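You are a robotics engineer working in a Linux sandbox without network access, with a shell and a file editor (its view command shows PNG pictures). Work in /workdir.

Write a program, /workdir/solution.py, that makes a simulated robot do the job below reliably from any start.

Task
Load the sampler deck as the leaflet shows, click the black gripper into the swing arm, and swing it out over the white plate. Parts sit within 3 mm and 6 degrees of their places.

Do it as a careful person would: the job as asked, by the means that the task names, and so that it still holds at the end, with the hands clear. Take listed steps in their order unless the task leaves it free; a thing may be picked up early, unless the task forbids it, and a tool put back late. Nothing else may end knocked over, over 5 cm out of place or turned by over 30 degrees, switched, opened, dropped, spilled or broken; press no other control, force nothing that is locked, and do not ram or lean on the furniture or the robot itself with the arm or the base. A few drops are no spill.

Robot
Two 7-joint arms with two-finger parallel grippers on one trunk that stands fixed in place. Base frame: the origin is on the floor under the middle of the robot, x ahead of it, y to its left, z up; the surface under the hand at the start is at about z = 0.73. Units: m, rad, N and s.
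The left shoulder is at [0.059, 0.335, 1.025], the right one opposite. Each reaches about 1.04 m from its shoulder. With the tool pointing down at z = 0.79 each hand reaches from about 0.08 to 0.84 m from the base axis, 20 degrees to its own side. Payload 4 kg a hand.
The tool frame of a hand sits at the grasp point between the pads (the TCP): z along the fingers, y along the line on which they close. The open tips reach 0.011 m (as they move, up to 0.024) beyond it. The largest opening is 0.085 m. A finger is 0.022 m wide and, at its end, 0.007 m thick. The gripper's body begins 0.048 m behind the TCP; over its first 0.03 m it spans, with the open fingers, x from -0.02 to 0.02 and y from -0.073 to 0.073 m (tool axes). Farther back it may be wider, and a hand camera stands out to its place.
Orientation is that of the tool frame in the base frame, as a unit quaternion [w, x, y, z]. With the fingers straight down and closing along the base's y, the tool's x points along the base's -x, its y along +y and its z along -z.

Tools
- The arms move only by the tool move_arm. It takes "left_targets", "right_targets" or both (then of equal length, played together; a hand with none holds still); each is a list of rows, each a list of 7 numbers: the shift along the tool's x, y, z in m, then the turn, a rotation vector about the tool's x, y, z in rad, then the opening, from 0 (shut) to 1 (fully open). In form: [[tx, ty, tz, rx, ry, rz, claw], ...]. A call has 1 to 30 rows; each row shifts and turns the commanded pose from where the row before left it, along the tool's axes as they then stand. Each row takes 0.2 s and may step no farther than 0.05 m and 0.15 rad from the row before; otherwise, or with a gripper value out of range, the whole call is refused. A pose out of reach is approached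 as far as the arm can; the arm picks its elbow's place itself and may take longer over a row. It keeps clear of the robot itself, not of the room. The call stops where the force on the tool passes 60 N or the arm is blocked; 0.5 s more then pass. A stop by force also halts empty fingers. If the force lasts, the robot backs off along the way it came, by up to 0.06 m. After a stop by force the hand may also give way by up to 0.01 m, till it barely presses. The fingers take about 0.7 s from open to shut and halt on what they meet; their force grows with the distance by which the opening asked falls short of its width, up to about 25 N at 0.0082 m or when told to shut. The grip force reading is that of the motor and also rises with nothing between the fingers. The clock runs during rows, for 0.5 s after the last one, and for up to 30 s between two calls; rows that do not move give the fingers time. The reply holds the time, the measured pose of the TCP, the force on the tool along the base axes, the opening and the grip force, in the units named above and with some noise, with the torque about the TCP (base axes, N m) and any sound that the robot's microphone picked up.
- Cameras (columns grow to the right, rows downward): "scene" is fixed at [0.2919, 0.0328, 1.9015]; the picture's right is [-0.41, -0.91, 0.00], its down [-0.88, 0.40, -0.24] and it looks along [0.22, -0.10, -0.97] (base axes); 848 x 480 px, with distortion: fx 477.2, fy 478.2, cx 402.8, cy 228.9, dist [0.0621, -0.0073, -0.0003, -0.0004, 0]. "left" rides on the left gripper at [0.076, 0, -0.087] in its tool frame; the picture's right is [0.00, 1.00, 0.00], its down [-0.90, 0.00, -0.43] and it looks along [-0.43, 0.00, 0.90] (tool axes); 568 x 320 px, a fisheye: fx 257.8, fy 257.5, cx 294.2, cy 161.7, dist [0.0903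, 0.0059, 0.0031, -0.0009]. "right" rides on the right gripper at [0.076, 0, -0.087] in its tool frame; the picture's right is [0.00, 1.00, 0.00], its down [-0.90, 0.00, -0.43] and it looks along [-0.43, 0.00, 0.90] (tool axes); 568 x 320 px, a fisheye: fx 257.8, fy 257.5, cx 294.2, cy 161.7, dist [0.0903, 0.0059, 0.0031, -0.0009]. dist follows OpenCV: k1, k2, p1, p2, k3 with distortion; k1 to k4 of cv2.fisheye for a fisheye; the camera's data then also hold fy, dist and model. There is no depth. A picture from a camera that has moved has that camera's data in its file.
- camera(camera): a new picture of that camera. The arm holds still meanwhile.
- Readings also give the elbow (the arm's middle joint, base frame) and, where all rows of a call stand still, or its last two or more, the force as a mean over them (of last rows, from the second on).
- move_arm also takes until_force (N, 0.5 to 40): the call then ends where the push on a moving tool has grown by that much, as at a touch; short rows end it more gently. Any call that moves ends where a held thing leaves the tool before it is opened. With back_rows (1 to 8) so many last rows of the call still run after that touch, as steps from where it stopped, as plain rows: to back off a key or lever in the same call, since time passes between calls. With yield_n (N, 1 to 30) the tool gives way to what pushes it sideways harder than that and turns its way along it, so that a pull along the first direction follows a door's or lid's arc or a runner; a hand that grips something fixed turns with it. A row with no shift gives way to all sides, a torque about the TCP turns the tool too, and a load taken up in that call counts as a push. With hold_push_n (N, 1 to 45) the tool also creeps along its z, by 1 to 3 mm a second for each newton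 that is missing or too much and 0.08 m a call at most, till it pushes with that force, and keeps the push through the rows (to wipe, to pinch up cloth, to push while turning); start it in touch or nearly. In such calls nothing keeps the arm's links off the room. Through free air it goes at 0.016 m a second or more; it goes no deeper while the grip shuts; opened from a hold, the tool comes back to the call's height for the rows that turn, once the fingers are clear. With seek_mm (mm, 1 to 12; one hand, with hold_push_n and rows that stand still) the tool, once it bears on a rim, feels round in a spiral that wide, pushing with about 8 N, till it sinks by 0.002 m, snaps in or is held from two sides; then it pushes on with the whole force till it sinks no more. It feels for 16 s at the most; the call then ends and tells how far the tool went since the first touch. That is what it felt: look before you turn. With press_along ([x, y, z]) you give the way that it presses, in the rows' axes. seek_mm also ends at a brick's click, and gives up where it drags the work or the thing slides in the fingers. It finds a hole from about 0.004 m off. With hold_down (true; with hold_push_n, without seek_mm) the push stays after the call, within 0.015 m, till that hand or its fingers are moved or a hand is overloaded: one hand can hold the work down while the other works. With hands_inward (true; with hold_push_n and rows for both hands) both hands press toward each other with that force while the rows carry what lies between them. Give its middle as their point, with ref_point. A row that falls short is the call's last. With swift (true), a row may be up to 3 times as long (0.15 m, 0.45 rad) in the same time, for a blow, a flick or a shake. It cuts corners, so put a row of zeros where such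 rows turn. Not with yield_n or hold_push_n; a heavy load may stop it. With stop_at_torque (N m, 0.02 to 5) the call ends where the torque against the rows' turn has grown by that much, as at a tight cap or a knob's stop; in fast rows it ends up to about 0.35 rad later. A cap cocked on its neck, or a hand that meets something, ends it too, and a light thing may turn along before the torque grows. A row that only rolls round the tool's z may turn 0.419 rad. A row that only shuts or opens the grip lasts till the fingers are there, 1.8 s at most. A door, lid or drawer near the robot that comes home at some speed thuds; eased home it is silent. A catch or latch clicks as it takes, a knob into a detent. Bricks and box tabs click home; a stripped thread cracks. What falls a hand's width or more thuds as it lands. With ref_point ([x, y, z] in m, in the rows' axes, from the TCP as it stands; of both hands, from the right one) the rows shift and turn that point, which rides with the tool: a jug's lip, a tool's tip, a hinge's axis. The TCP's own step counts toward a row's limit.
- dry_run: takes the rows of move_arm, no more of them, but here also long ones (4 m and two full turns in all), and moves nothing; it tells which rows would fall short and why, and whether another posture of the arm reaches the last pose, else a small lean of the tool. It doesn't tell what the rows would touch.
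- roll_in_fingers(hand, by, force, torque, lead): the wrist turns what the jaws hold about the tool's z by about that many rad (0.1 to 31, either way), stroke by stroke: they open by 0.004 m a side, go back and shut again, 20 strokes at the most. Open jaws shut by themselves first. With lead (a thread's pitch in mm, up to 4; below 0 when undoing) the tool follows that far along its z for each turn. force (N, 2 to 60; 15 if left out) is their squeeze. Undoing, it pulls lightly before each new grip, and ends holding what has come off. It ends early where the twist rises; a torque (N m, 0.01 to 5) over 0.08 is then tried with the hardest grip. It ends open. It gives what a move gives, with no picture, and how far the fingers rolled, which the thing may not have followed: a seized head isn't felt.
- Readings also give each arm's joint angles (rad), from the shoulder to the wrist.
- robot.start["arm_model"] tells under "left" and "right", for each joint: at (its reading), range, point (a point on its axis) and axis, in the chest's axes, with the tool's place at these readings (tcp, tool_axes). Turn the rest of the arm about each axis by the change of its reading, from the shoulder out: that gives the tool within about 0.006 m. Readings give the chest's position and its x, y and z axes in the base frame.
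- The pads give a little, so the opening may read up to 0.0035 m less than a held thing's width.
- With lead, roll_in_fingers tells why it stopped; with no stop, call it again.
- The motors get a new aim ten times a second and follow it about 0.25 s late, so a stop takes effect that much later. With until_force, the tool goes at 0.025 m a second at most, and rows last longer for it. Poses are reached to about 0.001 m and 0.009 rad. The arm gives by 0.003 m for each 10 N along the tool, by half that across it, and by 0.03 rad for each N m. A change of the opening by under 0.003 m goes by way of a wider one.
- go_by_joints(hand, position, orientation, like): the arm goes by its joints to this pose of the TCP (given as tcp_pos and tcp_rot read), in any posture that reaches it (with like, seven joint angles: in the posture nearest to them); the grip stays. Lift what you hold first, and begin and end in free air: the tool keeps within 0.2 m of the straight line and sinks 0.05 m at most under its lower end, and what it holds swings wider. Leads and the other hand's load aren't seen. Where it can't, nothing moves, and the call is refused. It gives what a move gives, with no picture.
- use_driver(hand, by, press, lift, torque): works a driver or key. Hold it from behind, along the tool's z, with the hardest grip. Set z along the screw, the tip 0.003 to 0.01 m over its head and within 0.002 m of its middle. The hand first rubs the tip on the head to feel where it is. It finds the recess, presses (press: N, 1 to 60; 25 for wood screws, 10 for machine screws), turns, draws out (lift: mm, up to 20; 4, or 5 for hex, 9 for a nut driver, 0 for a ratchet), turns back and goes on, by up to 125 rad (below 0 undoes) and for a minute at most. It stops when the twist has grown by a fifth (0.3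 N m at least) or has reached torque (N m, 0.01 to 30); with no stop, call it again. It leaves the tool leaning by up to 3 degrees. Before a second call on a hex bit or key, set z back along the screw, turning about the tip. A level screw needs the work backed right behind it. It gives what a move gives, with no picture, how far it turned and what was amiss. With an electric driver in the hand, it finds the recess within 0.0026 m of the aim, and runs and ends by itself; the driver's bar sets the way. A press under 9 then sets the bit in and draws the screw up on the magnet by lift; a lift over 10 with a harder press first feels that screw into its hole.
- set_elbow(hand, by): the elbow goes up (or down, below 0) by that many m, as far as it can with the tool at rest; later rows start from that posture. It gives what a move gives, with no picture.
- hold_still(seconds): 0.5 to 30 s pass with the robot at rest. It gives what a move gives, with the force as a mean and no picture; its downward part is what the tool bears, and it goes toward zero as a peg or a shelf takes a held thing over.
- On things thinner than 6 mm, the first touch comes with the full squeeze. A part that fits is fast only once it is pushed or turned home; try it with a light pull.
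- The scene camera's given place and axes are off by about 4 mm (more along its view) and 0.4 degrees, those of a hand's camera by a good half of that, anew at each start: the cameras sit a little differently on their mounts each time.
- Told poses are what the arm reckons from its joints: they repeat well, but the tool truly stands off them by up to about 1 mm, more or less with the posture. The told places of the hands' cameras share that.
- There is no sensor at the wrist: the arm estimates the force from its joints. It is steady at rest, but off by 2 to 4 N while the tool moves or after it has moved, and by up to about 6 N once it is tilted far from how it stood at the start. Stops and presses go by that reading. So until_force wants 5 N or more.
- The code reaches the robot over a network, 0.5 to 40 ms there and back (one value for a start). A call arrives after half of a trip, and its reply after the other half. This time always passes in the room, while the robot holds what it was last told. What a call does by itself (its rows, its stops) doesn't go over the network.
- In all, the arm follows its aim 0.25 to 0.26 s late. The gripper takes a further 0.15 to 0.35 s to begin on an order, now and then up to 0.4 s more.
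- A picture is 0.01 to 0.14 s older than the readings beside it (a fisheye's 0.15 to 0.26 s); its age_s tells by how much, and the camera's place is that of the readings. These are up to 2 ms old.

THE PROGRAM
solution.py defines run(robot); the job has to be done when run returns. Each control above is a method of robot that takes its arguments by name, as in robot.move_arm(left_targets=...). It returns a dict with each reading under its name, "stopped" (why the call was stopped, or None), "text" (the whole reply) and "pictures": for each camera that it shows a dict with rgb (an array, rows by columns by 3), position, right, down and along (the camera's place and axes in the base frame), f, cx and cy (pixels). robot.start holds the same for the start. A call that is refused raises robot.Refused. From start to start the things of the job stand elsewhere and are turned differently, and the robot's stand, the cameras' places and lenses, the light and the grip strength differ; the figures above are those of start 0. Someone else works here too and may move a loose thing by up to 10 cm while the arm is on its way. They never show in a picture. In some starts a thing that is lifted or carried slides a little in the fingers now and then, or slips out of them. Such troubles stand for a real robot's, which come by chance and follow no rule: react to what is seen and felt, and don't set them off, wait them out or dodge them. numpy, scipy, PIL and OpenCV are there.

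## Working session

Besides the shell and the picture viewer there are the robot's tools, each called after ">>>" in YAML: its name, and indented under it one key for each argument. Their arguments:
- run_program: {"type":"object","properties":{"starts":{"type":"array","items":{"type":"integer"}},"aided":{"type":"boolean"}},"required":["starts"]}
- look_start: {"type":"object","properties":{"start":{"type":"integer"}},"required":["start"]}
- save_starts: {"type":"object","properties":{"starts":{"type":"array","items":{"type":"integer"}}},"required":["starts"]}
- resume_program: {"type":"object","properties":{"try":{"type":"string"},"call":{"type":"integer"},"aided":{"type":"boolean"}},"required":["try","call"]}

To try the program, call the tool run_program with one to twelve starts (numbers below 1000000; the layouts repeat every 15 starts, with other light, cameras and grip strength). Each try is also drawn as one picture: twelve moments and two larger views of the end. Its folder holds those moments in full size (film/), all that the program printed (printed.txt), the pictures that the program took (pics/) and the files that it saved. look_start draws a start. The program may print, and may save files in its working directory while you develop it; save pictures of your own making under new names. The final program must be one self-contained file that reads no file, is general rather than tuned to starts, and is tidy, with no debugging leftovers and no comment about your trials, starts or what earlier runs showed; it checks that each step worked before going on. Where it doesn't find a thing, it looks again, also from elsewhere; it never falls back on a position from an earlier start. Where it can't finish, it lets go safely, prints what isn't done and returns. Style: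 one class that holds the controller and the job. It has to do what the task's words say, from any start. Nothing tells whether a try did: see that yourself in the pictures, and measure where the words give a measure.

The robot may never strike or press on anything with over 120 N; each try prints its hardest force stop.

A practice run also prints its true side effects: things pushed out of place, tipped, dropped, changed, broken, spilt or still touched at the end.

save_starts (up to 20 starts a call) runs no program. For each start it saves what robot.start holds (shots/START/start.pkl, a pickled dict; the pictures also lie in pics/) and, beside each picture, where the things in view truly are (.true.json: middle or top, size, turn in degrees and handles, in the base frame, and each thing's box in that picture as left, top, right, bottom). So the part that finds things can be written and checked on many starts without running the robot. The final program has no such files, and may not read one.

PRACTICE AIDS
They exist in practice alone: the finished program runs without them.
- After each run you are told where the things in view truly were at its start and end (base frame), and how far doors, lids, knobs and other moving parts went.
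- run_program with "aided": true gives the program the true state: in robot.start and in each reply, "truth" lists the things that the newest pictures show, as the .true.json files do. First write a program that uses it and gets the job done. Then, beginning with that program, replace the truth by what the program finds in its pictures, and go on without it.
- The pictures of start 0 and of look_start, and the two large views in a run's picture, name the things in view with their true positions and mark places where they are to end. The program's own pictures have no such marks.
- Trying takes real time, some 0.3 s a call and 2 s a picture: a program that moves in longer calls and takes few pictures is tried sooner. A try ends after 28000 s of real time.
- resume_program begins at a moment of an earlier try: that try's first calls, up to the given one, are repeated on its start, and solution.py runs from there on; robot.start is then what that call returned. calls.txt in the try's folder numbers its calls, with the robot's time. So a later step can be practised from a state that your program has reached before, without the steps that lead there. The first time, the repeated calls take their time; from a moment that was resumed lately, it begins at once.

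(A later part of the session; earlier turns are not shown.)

```bash
cd /workdir && ls && cat build.sh && wc -l src/*.py dev/hooks.py
```

```text
__pycache__
build.sh
data
dev
pics
runs
set
shots
solution.py
src
start0
v
#!/bin/bash
cd /workdir; cat src/*.py "$@" > solution.py; python -m py_compile solution.py && wc -l solution.py
   27 src/00_head.py
  135 src/10_geom.py
   91 src/15_arm.py
   94 src/20_models.py
   88 src/25_parts.py
  136 src/30_vision.py
  150 src/35_search.py
  164 src/40_plan.py
  268 src/50_robot.py
  281 src/55_job.py
   49 dev/hooks.py
 1483 total
```

```bash
cd /workdir && cat src/00_head.py src/10_geom.py src/15_arm.py src/20_models.py
```

```text
from contextlib import suppress
from functools import lru_cache
from itertools import combinations
from types import SimpleNamespace as Record

import cv2
import numpy as np
from numpy.linalg import inv as inverse
from scipy.fft import fft2, ifft2
from scipy.spatial.transform import Rotation

TABLE = 0.730
OPEN = 0.085
PIXEL_NOISE = 1.0


SETTLE = 4
CORNERS = np.array([(x, y, z) for x in (-1, 1) for y in (-1, 1) for z in (0, 2)])
STANDOFF = 0.07
HOVER = 0.012
CLEARANCE = 0.018
LEANS = (0, 10, -10, 20, -20, 30, -30, 38, -38, 46, -46, 54)
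FOUND = 0.3
AWKWARD = 6.0
FAINT = 0.2
SURE = 0.6
SEATED = 0.004
# ---------------------------------------------------------------- geometry

def unit(v):
    return v / (np.linalg.norm(v, axis=-1, keepdims=True) + 1e-12)


def frame(position=(0, 0, 0), rotation=(0, 0, 0)):
    """A 4 x 4 pose from a position and a rotation vector or matrix."""
    pose = np.eye(4)
    rotation = np.asarray(rotation, float)
    pose[:3, :3] = rotation if rotation.ndim == 2 else Rotation.from_rotvec(rotation).as_matrix()
    pose[:3, 3] = position
    return pose


def flat(x, y, z=0.0, yaw=0.0):
    return frame((x, y, z), (0, 0, yaw))


def moved(pose, shift):
    return frame(pose[:3, 3] + shift, pose[:3, :3])


def apply(pose, points):
    return np.asarray(points, float) @ pose[:3, :3].T + pose[:3, 3]


def heading(pose):
    return np.arctan2(pose[1, 0], pose[0, 0])


def pose_distance(a, b):
    """How far two poses are apart, with a turn counted by its sweep at 0.1 m."""
    return np.linalg.norm((a - b)[:3, 3]) + 0.1 * Rotation.from_matrix(a[:3, :3].T @ b[:3, :3]).magnitude()


def wrap(angle, period=2 * np.pi):
    return (angle + period / 2) % period - period / 2


def rectangle(dx, dy, x=0.0, y=0.0):
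    return np.array([[1, -1], [1, 1], [-1, 1], [-1, -1]]) * (dx / 2, dy / 2) + (x, y)


def circle(diameter, x=0.0, y=0.0, corners=24):
    angle = np.arange(corners) * 2 * np.pi / corners
    radius = diameter / (1 + np.cos(np.pi / corners))
    return radius * np.c_[np.cos(angle), np.sin(angle)] + (x, y)


def sample_edges(start, end, face_a, face_b, crease, inner, tone):
    """Points along edges; a row holds point, tangent, both faces' normals, a point inside, crease, tone."""
    rows = []
    for a, b, fa, fb, sharp in zip(start, end, face_a, face_b, crease):
        count = max(1, int(np.linalg.norm(b - a) / 0.0037))
        for t in (np.arange(count) + 0.5) / count:
            rows.append([*(a + t * (b - a)), *unit(b - a), *fa, *fb, *inner, sharp, tone])
    return np.array(rows)


def prism(outline, low, high, pose=np.eye(4), tone=0, creases=True):
    """A convex solid over a counterclockwise outline; tone 1: darker than its ground, -1: brighter."""
    count = len(outline)
    bottom, top = (apply(pose, np.c_[outline, np.full(count, z)]) for z in (low, high))
    up = np.tile(pose[:3, 2], (count, 1))
    walls = unit(np.cross(np.roll(top, -1, 0) - top, up))
    before = np.roll(walls, 1, 0)
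    corners = np.r_[bottom, top]
    edges = sample_edges(np.r_[bottom, top, bottom], np.r_[np.roll(bottom, -1, 0), np.roll(top, -1, 0), top],
                         np.r_[walls, walls, walls], np.r_[-up, up, before],
                         np.r_[np.ones(2 * count), (walls * before).sum(1) < 0.8] * creases, corners.mean(0), tone)
    normals = np.r_[walls, up[:1], -up[:1]]
    planes = np.c_[normals, -(normals * np.r_[top, top[:1], bottom[:1]]).sum(1)]
    return Record(edges=edges, planes=planes, corners=corners)


def mark(outline, height, pose=np.eye(4), tone=0):
    """A figure on a face: a hole, a screw head, the inside of a rim."""
    line = apply(pose, np.c_[outline, np.full(len(outline), height)])
    up = np.tile(pose[:3, 2], (len(line), 1))
    edges = sample_edges(line, np.roll(line, -1, 0), up, up, np.ones(len(line)), line.mean(0), tone)
    return Record(edges=edges, planes=None, corners=line)


def unseen(solid, below=np.inf):
    """A solid that takes up room but shows no edges below some height."""
    return Record(edges=solid.edges[solid.edges[:, 2] > below], planes=solid.planes, corners=solid.corners)


def shape(*pieces):
    """Solids and marks joined to one rigid thing."""
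    solids = [piece for piece in pieces if piece.planes is not None]
    return Record(edges=np.concatenate([piece.edges for piece in pieces]),
                  solids=[piece for piece in solids if np.ptp(piece.corners, axis=0).min() > 0.0065],
                  corners=np.concatenate([piece.corners for piece in solids or pieces]))


def placed_solids(model, pose):
    back = inverse(pose)
    return [Record(planes=solid.planes @ back, corners=apply(pose, solid.corners)) for solid in model.solids]


def scene(things):
    """Pairs of a shape and its pose, joined to one shape in the base frame."""
    edges = [np.c_[apply(pose, model.edges[:, :3]), (model.edges[:, 3:12].reshape(-1, 3) @ pose[:3, :3].T).reshape(-1, 9),
                   apply(pose, model.edges[:, 12:15]), model.edges[:, 15:]] for model, pose in things]
    return Record(edges=np.concatenate(edges), solids=[solid for thing in things for solid in placed_solids(*thing)])


def gaps(points, solids, limit):
    """For each solid that comes within the limit of the points, how near it comes (below 0: they meet)."""
    low, high = points.min(0), points.max(0)
    result = []
    for solid in solids:
        begin, end = solid.corners.min(0) - limit, solid.corners.max(0) + limit
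        if (begin < high).all() and (end > low).all():
            near = points[((points > begin) & (points < end)).all(1)]
            if len(near):
                result.append((near @ solid.planes[:, :3].T + solid.planes[:, 3]).max(1).min())
    return np.array([*result, limit]).clip(None, limit)


def hidden(points, eye, solids, skin=0.0004):
    """Which of the points lie behind one of the solids as seen from the eye."""
    result = np.zeros(len(points), bool)
    for solid in solids:
        depth = points @ solid.planes[:, :3].T + solid.planes[:, 3] + skin
        rate = (eye - points) @ solid.planes[:, :3].T
        cross = -depth / np.where(np.abs(rate) < 1e-9, 1e-9, rate)
        enter = np.where(rate < 0, cross, 0).max(1).clip(0)
        leave = np.where(rate >= 0, cross, 1).min(1).clip(None, 1)
        result |= enter < leave
    return result




# ---------------------------------------------------------------- the arms
# A station is a tool pose as [x, y, z, yaw, lean toward x, lean toward y]. The yaw counts on past half a turn, as
# the wrist does; at 0 the hand's camera stands toward the robot.

SIDE = {"left": 1, "right": -1}
OTHER = {"left": "right", "right": "left"}
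DOWN = np.diag([-1.0, 1.0, -1.0])
BONES = (0.421, 0.314)


def station_pose(station):
    lean = Rotation.from_rotvec([station[5], -station[4], 0]) * Rotation.from_rotvec([0, 0, station[3]])
    return frame(station[:3], lean.as_matrix() @ DOWN)


def pose_station(pose, near_yaw):
    along = pose[:3, 2]
    lean = unit(along[:2]) * np.arccos(np.clip(-along[2], -1, 1))
    yaw = heading(Rotation.from_rotvec([-lean[1], lean[0], 0]).as_matrix() @ pose[:3, :3] @ DOWN)
    return np.array([*pose[:3, 3], near_yaw + wrap(yaw - near_yaw), *lean])


def told_tool(reply, hand):
    w, x, y, z = reply[hand + "_tcp_rot"]
    return frame(reply[hand + "_tcp_pos"], Rotation.from_quat([x, y, z, w]).as_matrix())


def shifted(station, shift):
    return station + np.r_[shift, 0, 0, 0]


def arm_span(hand, station):
    """The line from the shoulder to the wrist."""
    return apply(station_pose(station), (0, 0, -0.31)) - (0.059, 0.335 * SIDE[hand], 1.025)


def posture(hand, station):
    """The arm with its elbow on top: its length, the upper arm's rise, the wrist's bend downward and its twist."""
    span = arm_span(hand, station)
    length, azimuth = np.linalg.norm(span), np.arctan2(span[1], span[0])
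    rise, fall = (np.arccos(np.clip((a * a + length ** 2 - b * b) / (2 * a * length), -1, 1)) for a, b in (BONES, BONES[::-1]))
    elevation = np.arcsin(span[2] / length)
    forearm = Rotation.from_euler("ZY", (azimuth, np.pi / 2 - elevation + fall)).as_matrix()
    x, y, z = forearm.T @ station_pose(station)[:3, :3]
    twist = station[3] - azimuth
    twist += wrap(np.arctan2(-z[1], -z[0]) - twist)
    return Record(length=length, rise=np.degrees(elevation + rise), bend=np.degrees(np.arctan2(x[2], z[2])),
                  twist=np.degrees(SIDE[hand] * twist), elbow=1.025 + BONES[0] * np.sin(elevation + rise))


def strain(hand, station):
    """How near a station is to the arm's limits and singular postures: 0 at ease, over 1 out of reach."""
    arm = posture(hand, station)
    return max(0, (arm.length - 0.66) / 0.06, (0.33 - arm.length) / 0.06, (arm.rise - 72) / 10, (22 - arm.bend) / 16,
               (arm.bend - 95) / 15, (50 - arm.twist) / 40, (arm.twist - 290) / 45)


def within_reach(hand, station):
    """The station, drawn toward the shoulder or pushed from it as far as the arm demands."""
    span = arm_span(hand, station)
    outward = np.r_[unit(span[:2]), 0]
    station = shifted(station, -max(np.linalg.norm(span[:2]) - np.sqrt(0.72 ** 2 - span[2] ** 2), 0) * outward)
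    while posture(hand, station).rise > 81.5:
        station = shifted(station, 0.01 * outward)
    return station


def viewpoint(hand, target, distance, yaw, lean_x=0.0, lean_y=0.0):
    """The station from which the hand's camera looks at a point; angles in degrees."""
    station = np.r_[target, np.radians([yaw, lean_x, lean_y])]
    station[:3] = apply(station_pose(station), np.array([0.43, 0, -0.903]) * distance - (0.076, 0, -0.087))
    return within_reach(hand, station)


def interpolate(stations, step=0.047, turn=0.13):
    """Evenly spaced stations along a path, without its first."""
    result = []
    for a, b in zip(stations, stations[1:]):
        size = max(np.linalg.norm((b - a)[:3]) / step, np.linalg.norm((b - a)[3:]) / turn)
        result += list(np.linspace(a, b, int(np.ceil(size - 0.002)) + 1)[1:])
    return result or [stations[-1]]


def tool_rows(stations, opening):
    """The rows of move_arm that lead from the first station through the others."""
    poses = [station_pose(station) for station in stations]
    steps = [inverse(a) @ b for a, b in zip(poses, poses[1:])]
    return [[*map(float, step[:3, 3]), *map(float, Rotation.from_matrix(step[:3, :3]).as_rotvec()),
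             float(min(opening / OPEN, 1))] for step in steps]


# ---------------------------------------------------------------- the robot's hand

def tip_reach(opening):
    """How far the finger tips stand beyond the TCP at an opening."""
    return np.sqrt(0.057 ** 2 - (opening / 2 - 0.0045) ** 2) - 0.0322


def finger_outlines(opening):
    """Corner points of the convex pieces of the gripper, in the tool frame."""
    inner, tip = opening / 2, tip_reach(opening)
    sections = [(0.012, [(inner, tip), (inner + 0.008, tip), (inner, tip - 0.039), (inner + 0.008, tip - 0.039)]),
                (0.009, [(inner + 0.007, tip - 0.002), (inner + 0.015, tip - 0.008), (inner + 0.015, tip - 0.04),
                         (inner + 0.007, tip - 0.04)]),
                (0.020, [(inner + 0.002, tip - 0.040), (inner + 0.012, tip - 0.037), (0.022, -0.085), (0.004, -0.08)]),
                (0.015, [(inner + 0.01, tip - 0.04), (inner + 0.033, tip - 0.044), (0.07, -0.085), (0.02, -0.085)])]
    pieces = [np.array([(x, side * y, z) for y, z in outline for x in (-half, half)])
              for half, outline in sections for side in (-1, 1)]
    return pieces + [np.array([(x, y, z) for x in (-0.02, 0.02) for y in (-0.04, 0.04) for z in (-0.062, -0.085)])]


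@lru_cache
def hand_points(opening):
    """Points all over the gripper, its camera and the wrist, in the tool frame."""
    def box(xs, half, zs):
        return np.array([(x, y, z) for x in xs for y in (-half, half) for z in zs])

    pieces = finger_outlines(opening) + [box((-0.056, -0.03), 0.016, (-0.078, -0.13)), box((0.063, 0.1), 0.013, (-0.08, -0.12)),
                                         box((0.035, 0.084), 0.045, (-0.123, -0.175))]
    points = [np.linspace(a, b, int(np.linalg.norm(a - b) / 0.009) + 2) for piece in pieces for a, b in combinations(piece, 2)]
    points += [np.c_[circle(0.08 if z > -0.25 else 0.1), np.full(24, z)] for z in np.arange(-0.088, -0.36, -0.016)]
    points = np.concatenate(points)
    return points[np.unique((points / (0.006, 0.004, 0.006)).round(), axis=0, return_index=True)[1]]


# ---------------------------------------------------------------- the things of the job
# Each thing has its origin under its middle and its long side along x. Places are given in the deck's frame.

DECK_TOP = 0.012
PIVOT = (0.080, -0.115)
SLOT_X = -0.030
SLOTS = {"tip rack": (0.135, 0.100, 0.050), "tube block": (0.066, 0.112, 0.034), "blue trough": (0.010, 0.100, 0.028),
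         "orange trough": (-0.042, 0.100, 0.028), "assay plate": (-0.115, 0.108, 0.054)}
RINGS = {"waste cup": (0.072, 0.125, 0.053), "dye vial": (0.072, 0.040, 0.037)}
SOCKET = (0.074, 0, 0.130)
PEG = (0.036, 0, 0.081)


def deck_shape():
    pieces = [prism(rectangle(0.210, 0.350), 0, DECK_TOP)]
    profile = np.array([(0, 0), (0.004, 0), (0.004, 0.0057), (0.002, 0.0057), (0, 0.003)])
    for y, length, width in SLOTS.values():
        for side in (1, -1):
            stops = [(side * (length / 2 + 0.001), 0, np.pi * (side < 0), 0.58 * width)]
            stops += [(end * (length / 2 - 0.012), side * (width / 2 + 0.001), side * np.pi / 2, 0.013) for end in (1, -1)]
            for dx, dy, yaw, span in stops:
                pose = flat(SLOT_X + dx, y + dy, DECK_TOP, yaw) @ frame(rotation=(np.pi / 2, 0, 0))
                pieces.append(prism(profile, -span / 2, span / 2, pose, tone=1, creases=False))
    for x, y, diameter in RINGS.values():
        pieces.append(prism(circle(diameter, x, y), DECK_TOP, DECK_TOP + 0.007, tone=1, creases=False))
    return shape(*pieces, prism(circle(0.034, *PIVOT), DECK_TOP, 0.106, creases=False))


def holes(columns, rows, pitch_x, pitch_y, diameter, height, corners=8):
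    return [mark(circle(diameter, (i - (columns - 1) / 2) * pitch_x, (j - (rows - 1) / 2) * pitch_y, corners), height, tone=1)
            for i in range(columns) for j in range(rows)]


def leaflet_shape(width):
    """A card that leans back, with its foot along y and the wedge under it."""
    across = frame(rotation=(np.pi / 2, 0, 0))
    lean = frame(rotation=(0, np.radians(-58), 0))
    wedge = prism(np.array([(0, 0), (0.193, 0), (0.166, 0.265)]), -width / 2, width / 2, across)
    card = mark(rectangle(0.311, width, 0.1565), 0, lean, tone=-1)
    return Record(edges=card.edges, solids=[wedge], corners=wedge.corners)


def block(x_range, y_range, height):
    middle, size = np.mean([x_range, y_range], 1), np.ptp([x_range, y_range], axis=1)
    return shape(prism(rectangle(*size, *middle), 0, height)), np.eye(4)


DECK = deck_shape()
LEAFLET = leaflet_shape(0.42)
TABLE_TOP = prism(rectangle(3, 3), TABLE - 0.1, TABLE)
SWING_ARM = shape(prism(circle(0.038), 0.106, 0.134), prism(rectangle(0.044, 0.022, 0.04), 0.109, 0.128, creases=False),
                  prism(rectangle(0.0245, 0.0245, SOCKET[0]), 0.107, SOCKET[2]),
                  mark(rectangle(0.012, 0.012, SOCKET[0]), SOCKET[2], tone=1))
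FIXTURES = [(shape(prism(rectangle(0.044, 0.044), 0, 0.007), prism(rectangle(0.025, 0.025), 0, 0.091)), flat(-0.09, -0.235)),
            block((0.145, 0.185), (0.219, 0.351), 0.024), block((-0.228, -0.142), (0.465, 0.7), 0.12),
            block((-0.14, -0.02), (0.525, 0.7), 0.12), block((-0.1, 0.09), (-0.57, -0.435), 0.03),
            block((-0.08, 0.09), (-0.7, -0.57), 0.08), block((0.39, 0.5), (-0.8, 0.8), 0.3),
            (LEAFLET, flat(0.105, 0.715)), (LEAFLET, flat(0.165, -0.68))]
```

```bash
cd /workdir && cat src/25_parts.py src/30_vision.py
```

```text
def grip(width, middle, floor, turn=0, cost=0.0, along=0.0, leans=LEANS):
    """A way to hold a part: across a width, aimed at a point in it, with the finger tips kept above a floor."""
    return Record(width=width, point=np.array([along, 0, middle]), floor=floor, turn=np.radians(turn), cost=cost,
                  leans=np.radians(leans))


def raising_grips(width, middle):
    """Slanting grips with which a round part that lies on its side can be stood up."""
    reach = min((width / 2 - 0.011) / 0.72, 0.008)
    return [grip(width, middle, middle - 0.0086 - 0.695 * reach, leans=(46, -46))]


def long_grips(width, length, middle, floor, high_floor):
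    """Grips across a long part: best deep and in its middle, at need shallow or toward an end."""
    return [grip(width, middle + (level - floor) / 2, level, 0, shallow + 3 * abs(share), share * (length / 2 - 0.01))
            for level, shallow in ((floor, 0), (high_floor, 2.5)) for share in (0, 0.5, -0.5, 1, -1)]


def part(pieces, grips, place, turns=(0, 180), hue=None, saturation=0.25, base="deck", depth=0.007, raising=()):
    """A loose thing of the job.

    Its place is given in the frame of its base, where it sinks by depth into what guides it. It looks the same
    at each of the turns about its axis. Hue and least saturation are those of its last piece.
    """
    model = shape(*pieces)
    body = pieces[-1].corners
    return Record(model=model, grips=grips, raising=raising, place=place, turns=np.radians(turns), round=len(turns) > 2, hue=hue,
                  saturation=saturation, base=base, depth=depth, core=body.mean(0) + 0.6 * (body - body.mean(0)),
                  points=np.r_[model.corners, model.edges[::3, :3]])


def slot(name):
    return flat(SLOT_X, SLOTS[name][0], DECK_TOP)


def trough(name, hue):
    return part([mark(rectangle(0.094, 0.0228), 0.042, tone=1), prism(rectangle(0.0995, 0.028), 0.001, 0.042)],
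                long_grips(0.028, 0.100, 0.028, 0.014, 0.031), slot(name), hue=hue)


def tube(hole, hue):
    return part([prism(circle(0.0155), 0, 0.054, creases=False), prism(circle(0.018), 0.054, 0.065)],
                [grip(0.018, 0.059, 0.044), grip(0.018, 0.060, 0.055, cost=2)], flat(0.027 * hole, 0, 0.005), ALL_ROUND, hue, base="tube block", depth=0.025,
                raising=raising_grips(0.0158, 0.042))


ALL_ROUND = range(0, 360, 15)
PARTS = {
    "waste cup": part([mark(circle(0.0374), 0.055, tone=1), prism(circle(0.044), 0, 0.055)],
                      [grip(0.044, 0.040, 0.026), grip(0.044, 0.050, 0.043, cost=2)], flat(*RINGS["waste cup"][:2], DECK_TOP), ALL_ROUND, 44,
                      raising=raising_grips(0.044, 0.036)),
    "dye vial": part([prism(circle(0.021), 0.0485, 0.0615, creases=False),
                      unseen(prism(circle(0.0272), 0, 0.041, creases=False), 0.022)],
                     [grip(0.028, 0.032, 0.020), grip(0.021, 0.055, 0.043, cost=0.3)],
                     flat(*RINGS["dye vial"][:2], DECK_TOP), ALL_ROUND, 20, 0.12, raising=raising_grips(0.028, 0.03)),
    "tube block": part([*holes(4, 1, 0.027, 0, 0.0164, 0.030, 16), prism(rectangle(0.112, 0.034), 0.0005, 0.030)],
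                       long_grips(0.034, 0.112, 0.020, 0.008, 0.020), slot("tube block")),
    "blue trough": trough("blue trough", 222),
    "orange trough": trough("orange trough", 24),
    "tip rack": part([*holes(10, 4, 0.009, 0.009, 0.0039, 0.055, 6), prism(rectangle(0.095, 0.045), 0.040, 0.0426),
                      unseen(prism(rectangle(0.087, 0.033), 0.040, 0.0545)), prism(rectangle(0.099, 0.049), 0, 0.040)],
                     long_grips(0.050, 0.100, 0.029, 0.017, 0.031), slot("tip rack")),
    "purple tube": tube(1.5, 269),
    "green tube": tube(0.5, 137),
    "yellow tube": tube(-0.5, 48),
    "red tube": tube(-1.5, 2),
    "assay plate": part([*holes(8, 4, 0.0125, 0.0115, 0.007, 0.0178), prism(rectangle(0.1083, 0.0543), 0.001, 0.0178)],
                        long_grips(0.054, 0.108, 0.011, 0.0035, 0.0136), slot("assay plate")),
    "plate cover": part([prism(rectangle(0.0304, 0.0072), 0.008, 0.0212), prism(rectangle(0.1132, 0.0591), 0, 0.008)],
                        [grip(0.008, 0.017, 0.0115), grip(0.032, 0.017, 0.0115, 90, 1.0),
                         *long_grips(0.059, 0.113, 0.006, 0.002, 0.002)[1:5]],
                        flat(0, 0, 0.0102), base="assay plate"),
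    "black gripper": part([*(mark(circle(0.007, x, 0, 8), 0.105, tone=-1) for x in (-0.009, 0.009)),
                           *(prism(rectangle(0.014, 0.004, 0, y), 0, 0.032) for y in (-0.032, 0.032)),
                           prism(rectangle(0.020, 0.0696), 0.032, 0.0395),
                           prism(rectangle(0.031, 0.022, 0.0315), PEG[2], 0.0877),
                           prism(rectangle(0.0114, 0.0114, PEG[0]), 0.065, PEG[2]), prism(rectangle(0.0324, 0.0324), 0.040, 0.104)],
                          [grip(0.034, 0.084, 0.068), grip(0.034, 0.084, 0.068, 180, 1.5),
                           grip(0.034, 0.098, 0.091, 90, 1.0), grip(0.034, 0.098, 0.091, 270, 1.0)],
                          flat(SOCKET[0] + PEG[0], 0, SOCKET[2] - PEG[2], np.pi), (0,), base="swing arm", depth=0.016),
}
MODELS = {"deck": DECK, "leaflet": LEAFLET, "swing arm": SWING_ARM, **{name: part.model for name, part in PARTS.items()}}
BEAM_GRIPS = [grip(0.023, 0.119, 0.108, turn, along=0.042) for turn in (0, 180)]
BEAM_OPENING = 0.04
SEARCH_ORDER = ("waste cup", "blue trough", "orange trough", "tip rack", "assay plate", "black gripper", "tube block",
                "purple tube", "green tube", "yellow tube", "red tube", "dye vial", "plate cover")
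# ---------------------------------------------------------------- pictures

def make_view(picture, hand=None, tool=None, opening=OPEN):
    """A picture with its camera; told is the camera's pose as reported, pose the one after calibration."""
    u, _, v = np.linalg.svd(np.c_[picture["right"], picture["down"], picture["along"]])
    told = frame(picture["position"], u @ v)
    view = Record(hand=hand, tool=tool, told=told, pose=told, fisheye=picture["model"] == "fisheye",
                  focal=np.array([picture["f"], picture["fy"]]), centre=np.array([picture["cx"], picture["cy"]]),
                  dist=np.array(picture["dist"], float), rgb=np.asarray(picture["rgb"], np.uint8))
    view.image = cv2.GaussianBlur(view.rgb.astype(np.float32), (0, 0), 0.6)
    blind = (cv2.blur(view.rgb.max(2), (5, 5)) < 3).astype(np.uint8)
    if hand:
        for piece in finger_outlines(opening):
            pixels = project(view, apply(tool, piece)).round().astype(np.int32)
            cv2.fillConvexPoly(blind, cv2.convexHull(pixels), 1)
    blind[[0, -1]] = 1
    blind[:, [0, -1]] = 1
    view.clear = cv2.dilate(blind, np.ones((7, 7), np.uint8)) == 0
    return view


def project(view, points, pose=None):
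    pose = view.pose if pose is None else pose
    q = (np.asarray(points, float) - pose[:3, 3]) @ pose[:3, :3]
    radius = np.hypot(q[..., 0], q[..., 1]) + 1e-12
    angle = np.minimum(np.arctan2(radius, q[..., 2]), 1.5)
    k = view.dist
    if view.fisheye:
        s = angle * angle
        bent = angle * (1 + s * (k[0] + s * (k[1] + s * (k[2] + s * k[3]))))
    else:
        slope = np.minimum(np.tan(angle), 1.6)
        bent = slope * (1 + slope ** 2 * (k[0] + slope ** 2 * k[1]))
    return q[..., :2] * (bent / radius)[..., None] * view.focal + view.centre


def in_sight(view, pixels):
    height, width = view.clear.shape
    column = np.clip(pixels[..., 0].round(), 0, width - 1).astype(int)
    row = np.clip(pixels[..., 1].round(), 0, height - 1).astype(int)
    return view.clear[row, column]


def lookup(image, pixels):
    """The image's values at sub-pixel places, given as rows of places."""
    pixels = pixels.astype(np.float32)
    return cv2.remap(image, pixels[..., 0], pixels[..., 1], cv2.INTER_LINEAR, borderMode=cv2.BORDER_REPLICATE)


def unobstructed(view, points, solids):
    """Which of the points none of the solids hides."""
    eye = view.pose[:3, 3]
    low, high = np.r_[points, [eye]].min(0), np.r_[points, [eye]].max(0)
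    between = [solid for solid in solids if (solid.corners.min(0) < high).all() and (solid.corners.max(0) > low).all()]
    return ~hidden(points, eye, between, -0.001)


def match_edges(view, model, pose, reach, others=()):
    """For each visible point on the model's edges, the picture's edge within reach pixels across it."""
    eye = apply(inverse(pose), view.pose[:3, 3])
    rows = model.edges
    sight = unit(eye - rows[:, :3])
    front_a, front_b = (rows[:, 6:9] * sight).sum(1) > 0, (rows[:, 9:12] * sight).sum(1) > 0
    index = np.flatnonzero(np.where(rows[:, 15] > 0, front_a | front_b, front_a ^ front_b))
    index = index[in_sight(view, project(view, apply(pose, rows[index, :3])))]
    index = index[~hidden(rows[index, :3], eye, model.solids)]
    index = index[unobstructed(view, apply(pose, rows[index, :3]), others)]
    if len(index) < 4:
        return None
    rows = rows[index]
    pixels = project(view, apply(pose, rows[:, :3]))
    along = unit(project(view, apply(pose, rows[:, :3] + 1e-3 * rows[:, 3:6])) - pixels)
    across = along[:, ::-1] * (1, -1)
    across *= np.where(((project(view, apply(pose, rows[:, 12:15])) - pixels) * across).sum(1) > 0, -1, 1)[:, None]
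    steps = np.arange(-int(2 * reach) - 2, int(2 * reach) + 3) / 2
    line = pixels[:, None] + steps[:, None] * across[:, None]
    profile = sum(lookup(view.image, line + shift * along[:, None]) for shift in (-1, 0, 1)) / 3
    slope = (profile[:, 2:] - profile[:, :-2]) / (profile[:, 1:-1].mean(2, keepdims=True) + 60) * 180
    strength = np.linalg.norm(slope, axis=2) * (slope.sum(2) * rows[:, 16:17] >= 0)
    before, here, after = strength[:, :-2], strength[:, 1:-1], strength[:, 2:]
    steps = steps[2:-2]
    merit = np.sqrt(here) * (here >= before) * (here > after) * np.exp(-(steps / reach) ** 2)
    each, best = np.arange(len(rows)), merit.argmax(1)
    before, here, after = before[each, best], here[each, best], after[each, best]
    offset = steps[best] + 0.25 * np.clip((after - before) / (2 * here - before - after + 1e-6), -1, 1)
    weight = np.clip((here - 3) / 12, 0, 1) * (merit[each, best] > 0)
    return Record(view=view, index=index, points=rows[:, :3], across=across, offset=offset, weight=weight,
                  target=pixels + offset[:, None] * across)


def edge_errors(match, pose, camera=None):
    return ((project(match.view, apply(pose, match.points), camera) - match.target) * match.across).sum(1)


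def robust_solve(errors, weight, start, sigma, scale, rounds=3):
    """Least squares that discounts errors over scale pixels; sigma is each unknown's prior spread about 0."""
    x = start.copy()
    for _ in range(rounds):
        error = errors(x)
        slopes = np.array([(errors(x + 1e-5 * step) - error) / 1e-5 for step in np.eye(len(x))]).T
        trust = weight / (1 + (error / scale) ** 2) ** 2 / PIXEL_NOISE ** 2
        normal = slopes.T @ (slopes * trust[:, None]) + np.diag(sigma ** -2.0)
        x -= np.linalg.solve(normal, slopes.T @ (trust * error) + x / sigma ** 2)
    return x


def fit_pose(views, model, pose, freedom, reaches=(6, 4, 2.5, 1.5), others=(), axes=None):
    """Moves a model till its edges lie on the pictures' edges.

    freedom is how far it may be off along and about each of the axes (0: held); these are the base's
    axes through the model's origin unless given. The result tells the share of edges that agree.
    """
    axes = frame(pose[:3, 3]) if axes is None else axes
    local = inverse(axes) @ pose
    sigma = np.array(freedom, float)
    free = sigma > 0

    def posed(x):
        full = np.zeros(6)
        full[free] = x
        return axes @ frame(full[:3], full[3:]) @ local

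    def errors(x):
        trial = posed(x)
        return np.concatenate([edge_errors(match, trial) for match in matches])

    x = np.zeros(free.sum())
    for reach in reaches:
        matches = [m for m in (match_edges(view, model, posed(x), reach, others) for view in views) if m]
        if not matches:
            return Record(pose=pose, agreement=0.0, count=0)
        weight = np.concatenate([match.weight for match in matches])
        x = robust_solve(errors, weight, x, sigma[free], 0.6 * reach)
    return Record(pose=posed(x), agreement=float(np.mean(weight * np.exp(-(errors(x) / 0.9) ** 2))), count=len(weight))
```

```bash
cd /workdir && cat src/35_search.py src/40_plan.py
```

```text
def edge_directions(views, xs, ys, height):
    """The pictures' edges laid on a level grid, as complex numbers of twice their direction, averaged."""
    points = np.stack([*np.meshgrid(xs, ys), np.full((len(ys), len(xs)), height)], -1)
    total, seen = np.zeros(points.shape[:2], complex), np.zeros(points.shape[:2])
    for view in views:
        pixels = project(view, points)
        sight = view.pose[:3, 3] - points
        weight = in_sight(view, pixels) * (unit(sight)[..., 2].clip(0) * 0.3 / np.linalg.norm(sight, axis=-1)) ** 2
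        level = np.log(lookup(view.image, pixels) + 40)
        slope = cv2.Sobel(level, -1, 1, 0) + 1j * cv2.Sobel(level, -1, 0, 1)
        doubled = (slope ** 2).sum(2)
        total += weight * doubled / (np.abs(doubled) + 0.25)
        seen += weight
    return total / (seen + 0.15)


def search(views, model, rest, centre, span, yaws, count, cell=0.002):
    """Poses on the table, best first, where the pictures show edges like the model's seen from above."""
    xs, ys = (np.arange(c - s, c + s, cell) for c, s in zip(centre, span))
    rows = model.edges
    up = rest[2, :3]
    front_a, front_b = rows[:, 6:9] @ up > 0.01, rows[:, 9:12] @ up > 0.01
    rows = rows[np.where(rows[:, 15] > 0, front_a | front_b, front_a ^ front_b) & (np.abs(rows[:, 3:6] @ up) < 0.3)]
    rows = rows[~hidden(rows[:, :3], 10 * up, model.solids)]
    points, tangents = apply(rest, rows[:, :3]), rows[:, 3:6] @ rest[:3, :3].T
    places, normals = points[:, 0] + 1j * points[:, 1], 1j * tangents[:, 0] - tangents[:, 1]
    levels = (points[:, 2] / 0.004).round()
    layers = [levels == level for level in np.unique(levels) if np.mean(levels == level) > 0.08]
    size = [cv2.getOptimalDFTSize(len(axis) + int(np.abs(places).max() / cell)) for axis in (ys, xs)]
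    blur = np.exp(-12 * (np.fft.fftfreq(size[0])[:, None] ** 2 + np.fft.fftfreq(size[1]) ** 2))
    spectra = [fft2(edge_directions(views, xs, ys, TABLE + points[layer, 2].mean()), size) * blur for layer in layers]
    scores = []
    for yaw in yaws:
        turned = places * np.exp(1j * yaw) / cell
        product = 0
        for layer, spectrum in zip(layers, spectra):
            kernel = np.zeros(size, np.complex64)
            np.add.at(kernel, (turned[layer].imag.round().astype(int), turned[layer].real.round().astype(int)),
                      (normals[layer] * np.exp(1j * yaw)) ** 2)
            product = product + spectrum * fft2(kernel).conj()
        scores.append(ifft2(product).real[:len(ys), :len(xs)] / len(places))
    best, which = np.max(scores, 0).astype(np.float32), np.argmax(scores, 0)
    peaks = np.argwhere((best == cv2.dilate(best, np.ones((7, 7), np.uint8))) & (best > 0.04))
    peaks = sorted(peaks, key=lambda peak: -best[tuple(peak)])[:count]
    return [Record(pose=flat(xs[j], ys[i], TABLE, yaws[which[i, j]]) @ rest, score=best[i, j]) for i, j in peaks]


def white_balance(views, points):
    """The colour cast of a camera, taken from the grey table at the given points."""
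    pixels = [project(view, points) for view in views]
    colours = np.concatenate([lookup(view.image, p[None])[0][in_sight(view, p)] for view, p in zip(views, pixels)])
    return np.median(colours / colours.mean(1, keepdims=True), 0)


def colour_share(views, part, pose, others=()):
    """How much of a part's painted piece has the part's hue in the pictures."""
    if part.hue is None:
        return 1.0
    points = apply(pose, part.core)
    others = [*others, *placed_solids(part.model, pose)[:-1]]
    matches = []
    for view in views:
        pixels = project(view, points)
        colours = np.float32(lookup(view.image, pixels[None]) / view.white / 255)
        hue, saturation, _ = cv2.cvtColor(colours, cv2.COLOR_RGB2HSV)[0].T
        alike = (np.abs(wrap(hue - part.hue, 360)) < 16) & (saturation > part.saturation)
        matches += list(alike[in_sight(view, pixels) & unobstructed(view, points, others)])
    return (sum(matches) + 1) / (len(matches) + 2)


def nearest_views(views, pose, count=4):
    views = [view for view in views if in_sight(view, project(view, pose[:3, 3] + 0.02 * CORNERS)).any()]
    return sorted(views, key=lambda view: np.linalg.norm(view.pose[:3, 3] - pose[:3, 3]))[:count]


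def judged(views, part, fit, others):
    """Adds the merit of a part's fit: how well its edges and its colour agree, and how much of it shows."""
    fit.merit = fit.agreement * colour_share(views, part, fit.pose, others) ** 0.5 * min(fit.count / 25, 1)
    return fit


def best_of(fits):
    return max(fits, key=lambda fit: fit.merit, default=Record(merit=0.0))


def locate(views, part, centre, span, others, rest=np.eye(4)):
    """The best fit of a part that rests on the table within span of the centre, clear of the other solids."""
    upright = rest[2, 2] > 0.99
    yaws = [0] if part.round and upright else np.radians(np.arange(0, 360 / (len(part.turns) if upright else 1), 4))
    fits = []
    for guess in search(views, part.model, rest, centre, span, yaws, 40):
        near = nearest_views(views, guess.pose)
        if gaps(apply(guess.pose, part.core), others, 0.001).min() > 0 and colour_share(near, part, guess.pose, others) > 0.3:
            fit = fit_pose(near, part.model, guess.pose, (0.004, 0.004, 0, 0, 0, 0.05 * (len(yaws) > 1)), (3, 2, 1.5), others)
            fits.append(judged(near, part, fit, others))
        if len(fits) == 5:
            break
    return best_of(fits)


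def fit_held(view, part, grip, hold, freedom, reaches):
    """Fits a part that is in the fingers; hold is the tool's pose in the part's frame, freedom is in the tool's axes."""
    pose = view.tool @ inverse(hold)
    axes = frame(apply(pose, grip.point), view.tool[:3, :3])
    fit = judged([view], part, fit_pose([view], part.model, pose, freedom, reaches, axes=axes), ())
    fit.hold = inverse(fit.pose) @ view.tool
    return fit


def follow_held(view, load):
    """Fits a carried part anew: as it sat before, unless the picture speaks clearly for a slide in the fingers."""
    same = best = fit_held(view, load.part, load.grip, load.hold, (0.0004, 0.0004, 0.0004, 0.003, 0.004, 0.003), (2, 1.5))
    down = unit(-view.tool[2, :3] * (1, 0, 1))
    pivot = frame(apply(inverse(load.hold), load.grip.point))
    slides = [(drop, aside, pitch) for drop in np.arange(0, 0.028, 0.003) for aside in (0, 0.004, -0.004)
              for pitch in (0, 0.08, -0.08, 0.16, -0.16, 0.26, -0.26, 0.38, -0.38)]
    for drop, aside, pitch in sorted(slides, key=lambda slide: 10 * slide[0] + 70 * abs(slide[1]) + 3 * abs(slide[2])):
        if best.merit > 0.88 * load.merit:
            break
        slide = pivot @ frame(drop * down + (aside, 0, 0), (0, pitch, 0)) @ inverse(pivot)
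        fit = fit_held(view, load.part, load.grip, load.hold @ inverse(slide), (0.002, 0.0004, 0.002, 0.004, 0.03, 0.004), (4, 2))
        if fit.merit > max(best.merit, same.merit + 0.08):
            best = fit
    return best


def fit_resting(views, part, pose, others, tilt=0.03):
    """Fits a part near a pose, free to lie a little high or aslant."""
    yaw = tilt * (not part.round or pose[2, 2] < 0.7)
    return judged(views, part, fit_pose(views, part.model, pose, (0.002, 0.002, 0.002, tilt, tilt, yaw), (5, 3, 1.5), others), others)


def resting_ways(part):
    """Poses in which a part can lie on a level ground: upright, on either side or upside down."""
    rolls = (0, 90) if part.round else (0, 90, 180) if len(part.turns) > 1 else (0, 90, 180, 270)
    turned = [frame(rotation=(np.radians(roll), 0, 0)) for roll in rolls]
    return turned[:1] + [moved(pose, (0, 0, -apply(pose, part.model.corners)[:, 2].min())) for pose in turned[1:]]


def facing(part, pose, goal):
    """Of the poses in which a part looks the same, the one nearest to the goal."""
    turn = heading(inverse(pose) @ goal)
    return pose @ flat(0, 0, 0, turn - (0 if part.round else wrap(turn, 2 * np.pi / len(part.turns))))


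def misplacement(part, pose, goal):
    """How far the farthest corner of a part is from where it belongs."""
    return np.linalg.norm(apply(facing(part, pose, goal), part.points) - apply(goal, part.points), axis=1).max()


# ---------------------------------------------------------------- planning

def hold_pose(grip, lean):
    """The tool's pose in a part's frame; a lean above 0 raises the camera's side."""
    turn = Rotation.from_euler("ZY", (grip.turn, lean)).as_matrix() @ DOWN
    to_tips = (grip.point[2] - grip.floor - 0.012 * abs(np.sin(lean))) / np.cos(lean)
    return frame(grip.point + turn[:, 2] * (to_tips - tip_reach(grip.width)), turn)


def hand_station(hand, pose):
    """The station of a tool pose, with the yaw in the middle of this wrist's range."""
    station = pose_station(pose, 0)
    span = arm_span(hand, station)
    return pose_station(pose, SIDE[hand] * np.radians(163) + np.arctan2(span[1], span[0]))


def backed(pose, distance=STANDOFF):
    return pose @ frame((0, 0, -distance))


def crowding(poses, opening, solids):
    """A cost for how near the hand comes to things at some poses; endless if it touches."""
    points = hand_points(round(opening, 3))
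    nearest = gaps(np.concatenate([apply(pose, points) for pose in poses]), solids, 0.018)
    return np.inf if nearest.min() < 0.0015 else (((0.018 - nearest) / 0.014) ** 3).sum()


def reach_cost(hand, poses):
    worst = max(strain(hand, hand_station(hand, pose)) for pose in poses)
    return np.inf if worst > 1 else worst ** 2


def best_end(part, poses, hold, width, solids, hands):
    """For each of the hands that can, the best way to take or leave a part at one of the poses."""
    best = {hand: Record(cost=np.inf) for hand in hands}
    for pose in poses:
        room = solids + placed_solids(part.model, pose)
        for turn in part.turns:
            tool = pose @ flat(0, 0, 0, turn) @ hold
            raised = moved(tool, (0, 0, part.depth + HOVER))
            if tool[2, 2] > -0.55:
                continue
            costs = {hand: reach_cost(hand, [tool, raised, backed(tool)]) for hand in hands}
            if not any(costs[hand] < best[hand].cost for hand in hands):
                continue
            sweep = [tool, backed(tool, STANDOFF / 2), backed(tool), raised]
            tight, opening = min((crowding(sweep, width + spare, room), width + spare) for spare in (0.016, 0.009, 0.006))
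            for hand in hands:
                if costs[hand] + tight < best[hand].cost:
                    best[hand] = Record(cost=costs[hand] + tight, pose=pose, turn=flat(0, 0, 0, turn), opening=opening)
    return {hand: end for hand, end in best.items() if end.cost < np.inf}


def best_transfer(part, grips, start, goal, solids, handicap):
    """The best way for one hand to bring a part from its pose to the goal, if there is any."""
    options = [(grip.cost + 2 * lean ** 2 + 0.3 * max(-lean, 0), grip, lean) for grip in grips for lean in grip.leans]
    best = Record(cost=np.inf, hand=None)
    for extra, grip, lean in sorted(options, key=lambda option: option[0]):
        if extra + 0.6 > best.cost:
            break
        hold = hold_pose(grip, lean)
        takes = best_end(part, [start], hold, grip.width, solids, SIDE)
        for hand, leave in best_end(part, [goal], hold, grip.width, solids, takes).items():
            cost = takes[hand].cost + leave.cost + extra + handicap[hand]
            if cost < best.cost:
                best = Record(hand=hand, grip=grip, hold=hold, take=takes[hand], leave=leave, cost=cost)
    return best


def free_spots(part, deck, solids):
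    """Upright poses for a part on open parts of the table, where both hands or one can work at ease."""
    spots = []
    for x in np.arange(-0.26, 0.11, 0.03):
        for y in np.arange(-0.39, 0.40, 0.03):
            pose = deck @ flat(x, y)
            room = gaps(apply(pose, part.points[::4] + (0, 0, 0.005)), solids, 0.07).min()
            if room > 0.015:
                spots.append((np.hypot(pose[0, 3] - 0.5, pose[1, 3] / 2) - 5 * room, pose))
    chosen = []
    for _, pose in sorted(spots, key=lambda spot: spot[0]):
        if all(np.linalg.norm((pose - other)[:3, 3]) > 0.1 for other in chosen):
            chosen.append(pose)
    return chosen[:5]


def plan_transfer(part, start, goal, deck, solids, handicap):
    """A transfer straight to the goal or, where that is awkward, to a spot from which it goes better."""
    room = solids + [TABLE_TOP]
    best = best_transfer(part, part.grips, start, goal, room, handicap)
    best.final = True
    if best.cost > AWKWARD:
        for spot in free_spots(part, deck, solids):
            for yaw in [0] if part.round else np.radians((0, 45, -45)):
                pose = spot @ flat(0, 0, 0, yaw)
                if gaps(apply(pose, part.points + (0, 0, 0.005)), solids, 0.01).min() < 0.01:
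                    continue
                first = best_transfer(part, part.grips if start[2, 2] > 0.7 else part.raising, start, pose, room, handicap)
                if first.cost + 1 < best.cost:
                    first.cost += 1 + max(best_transfer(part, part.grips, pose, goal, room, handicap).cost - 4, 0)
                    first.final = False
                    best = min(best, first, key=lambda plan: plan.cost)
            if best.hand and not best.final:
                break
    return best


def plan_swing(arm, angle, solids, carried, handicap):
    """The best hand and its tool's poses for turning the swing arm by its beam through an angle."""
    options = []
    for grip in BEAM_GRIPS:
        for lean in grip.leans:
            poses = [arm @ flat(0, 0, 0, turn) @ hold_pose(grip, lean) for turn in np.linspace(0, angle, 19)]
            ends = [backed(poses[0]), backed(poses[-1])]
            cost = crowding(poses[::3] + ends, BEAM_OPENING, solids) + crowding([poses[0], ends[0]], BEAM_OPENING, carried)
            for hand in SIDE:
                yaws = [hand_station(hand, pose)[3] for pose in (poses[0], poses[-1])]
                if abs(yaws[1] - yaws[0]) < np.pi:
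                    options.append(Record(hand=hand, poses=poses,
                                          cost=cost + 2 * lean ** 2 + reach_cost(hand, poses + ends) + handicap[hand]))
    return min(options, key=lambda option: option.cost)


def route(hand, start, goal, points, solids):
    """Stations that lead from start to goal, as low as is safe for the given points of the tool and its load."""
    known = {}

    def clearance(a, b):
        key = a.tobytes() + b.tobytes()
        if key not in known:
            stations = [a, *interpolate([a, b], 0.012, 0.09)]
            reachable = max(strain(hand, station) for station in stations) <= max(1.1, strain(hand, start))
            swept = np.concatenate([apply(station_pose(station), points) for station in stations])
            gap = gaps(swept, solids, CLEARANCE).min() if reachable else -2
            known[key] = gap - (gap < 0.0005)
        return known[key]

    def way_out(station, aside, level):
        stations = [station] if aside is None else [station, within_reach(hand, shifted(station, (*aside, 0.008)))]
        return stations + [within_reach(hand, shifted(stations[-1], (0, 0, max(level - stations[-1][2], 0))))]

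    def slack(out, back):
        """By how much the path keeps more distance than it should; its ends may be as near as they have to be."""
        least = np.inf
        for end in (out, back):
            for a, b in zip(end, end[1:]):
                least = min(least, clearance(a, b) - clearance(end[0], end[0]) + 0.002)
        return least if least < best_slack else min(least, clearance(out[-1], back[-1]) - CLEARANCE + 0.002)

    asides = [(size * np.cos(angle), size * np.sin(angle)) for size in (0.035, 0.08) for angle in np.arange(8) * np.pi / 4]
    asides += [(-0.14, 0), (-0.22, 0)]
    pairs = [(None, None), *((a, None) for a in asides), *((None, a) for a in asides), ((-0.08, 0),) * 2, ((-0.2, 0),) * 2]
    options = sorted(((rise + sum(np.hypot(*aside) + 0.05 for aside in pair if aside), rise, pair)
                      for rise in np.arange(0, 0.22, 0.025) for pair in pairs), key=lambda option: option[0])
    best, best_slack = None, -np.inf
    for _, rise, pair in options:
        out, back = (way_out(end, aside, min(start[2], goal[2]) + rise) for end, aside in zip((start, goal), pair))
        margin = slack(out, back)
        if margin > best_slack:
            best, best_slack = out[1:] + back[::-1], margin
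        if margin >= 0:
            break
    return best if best_slack > -0.5 else None
```

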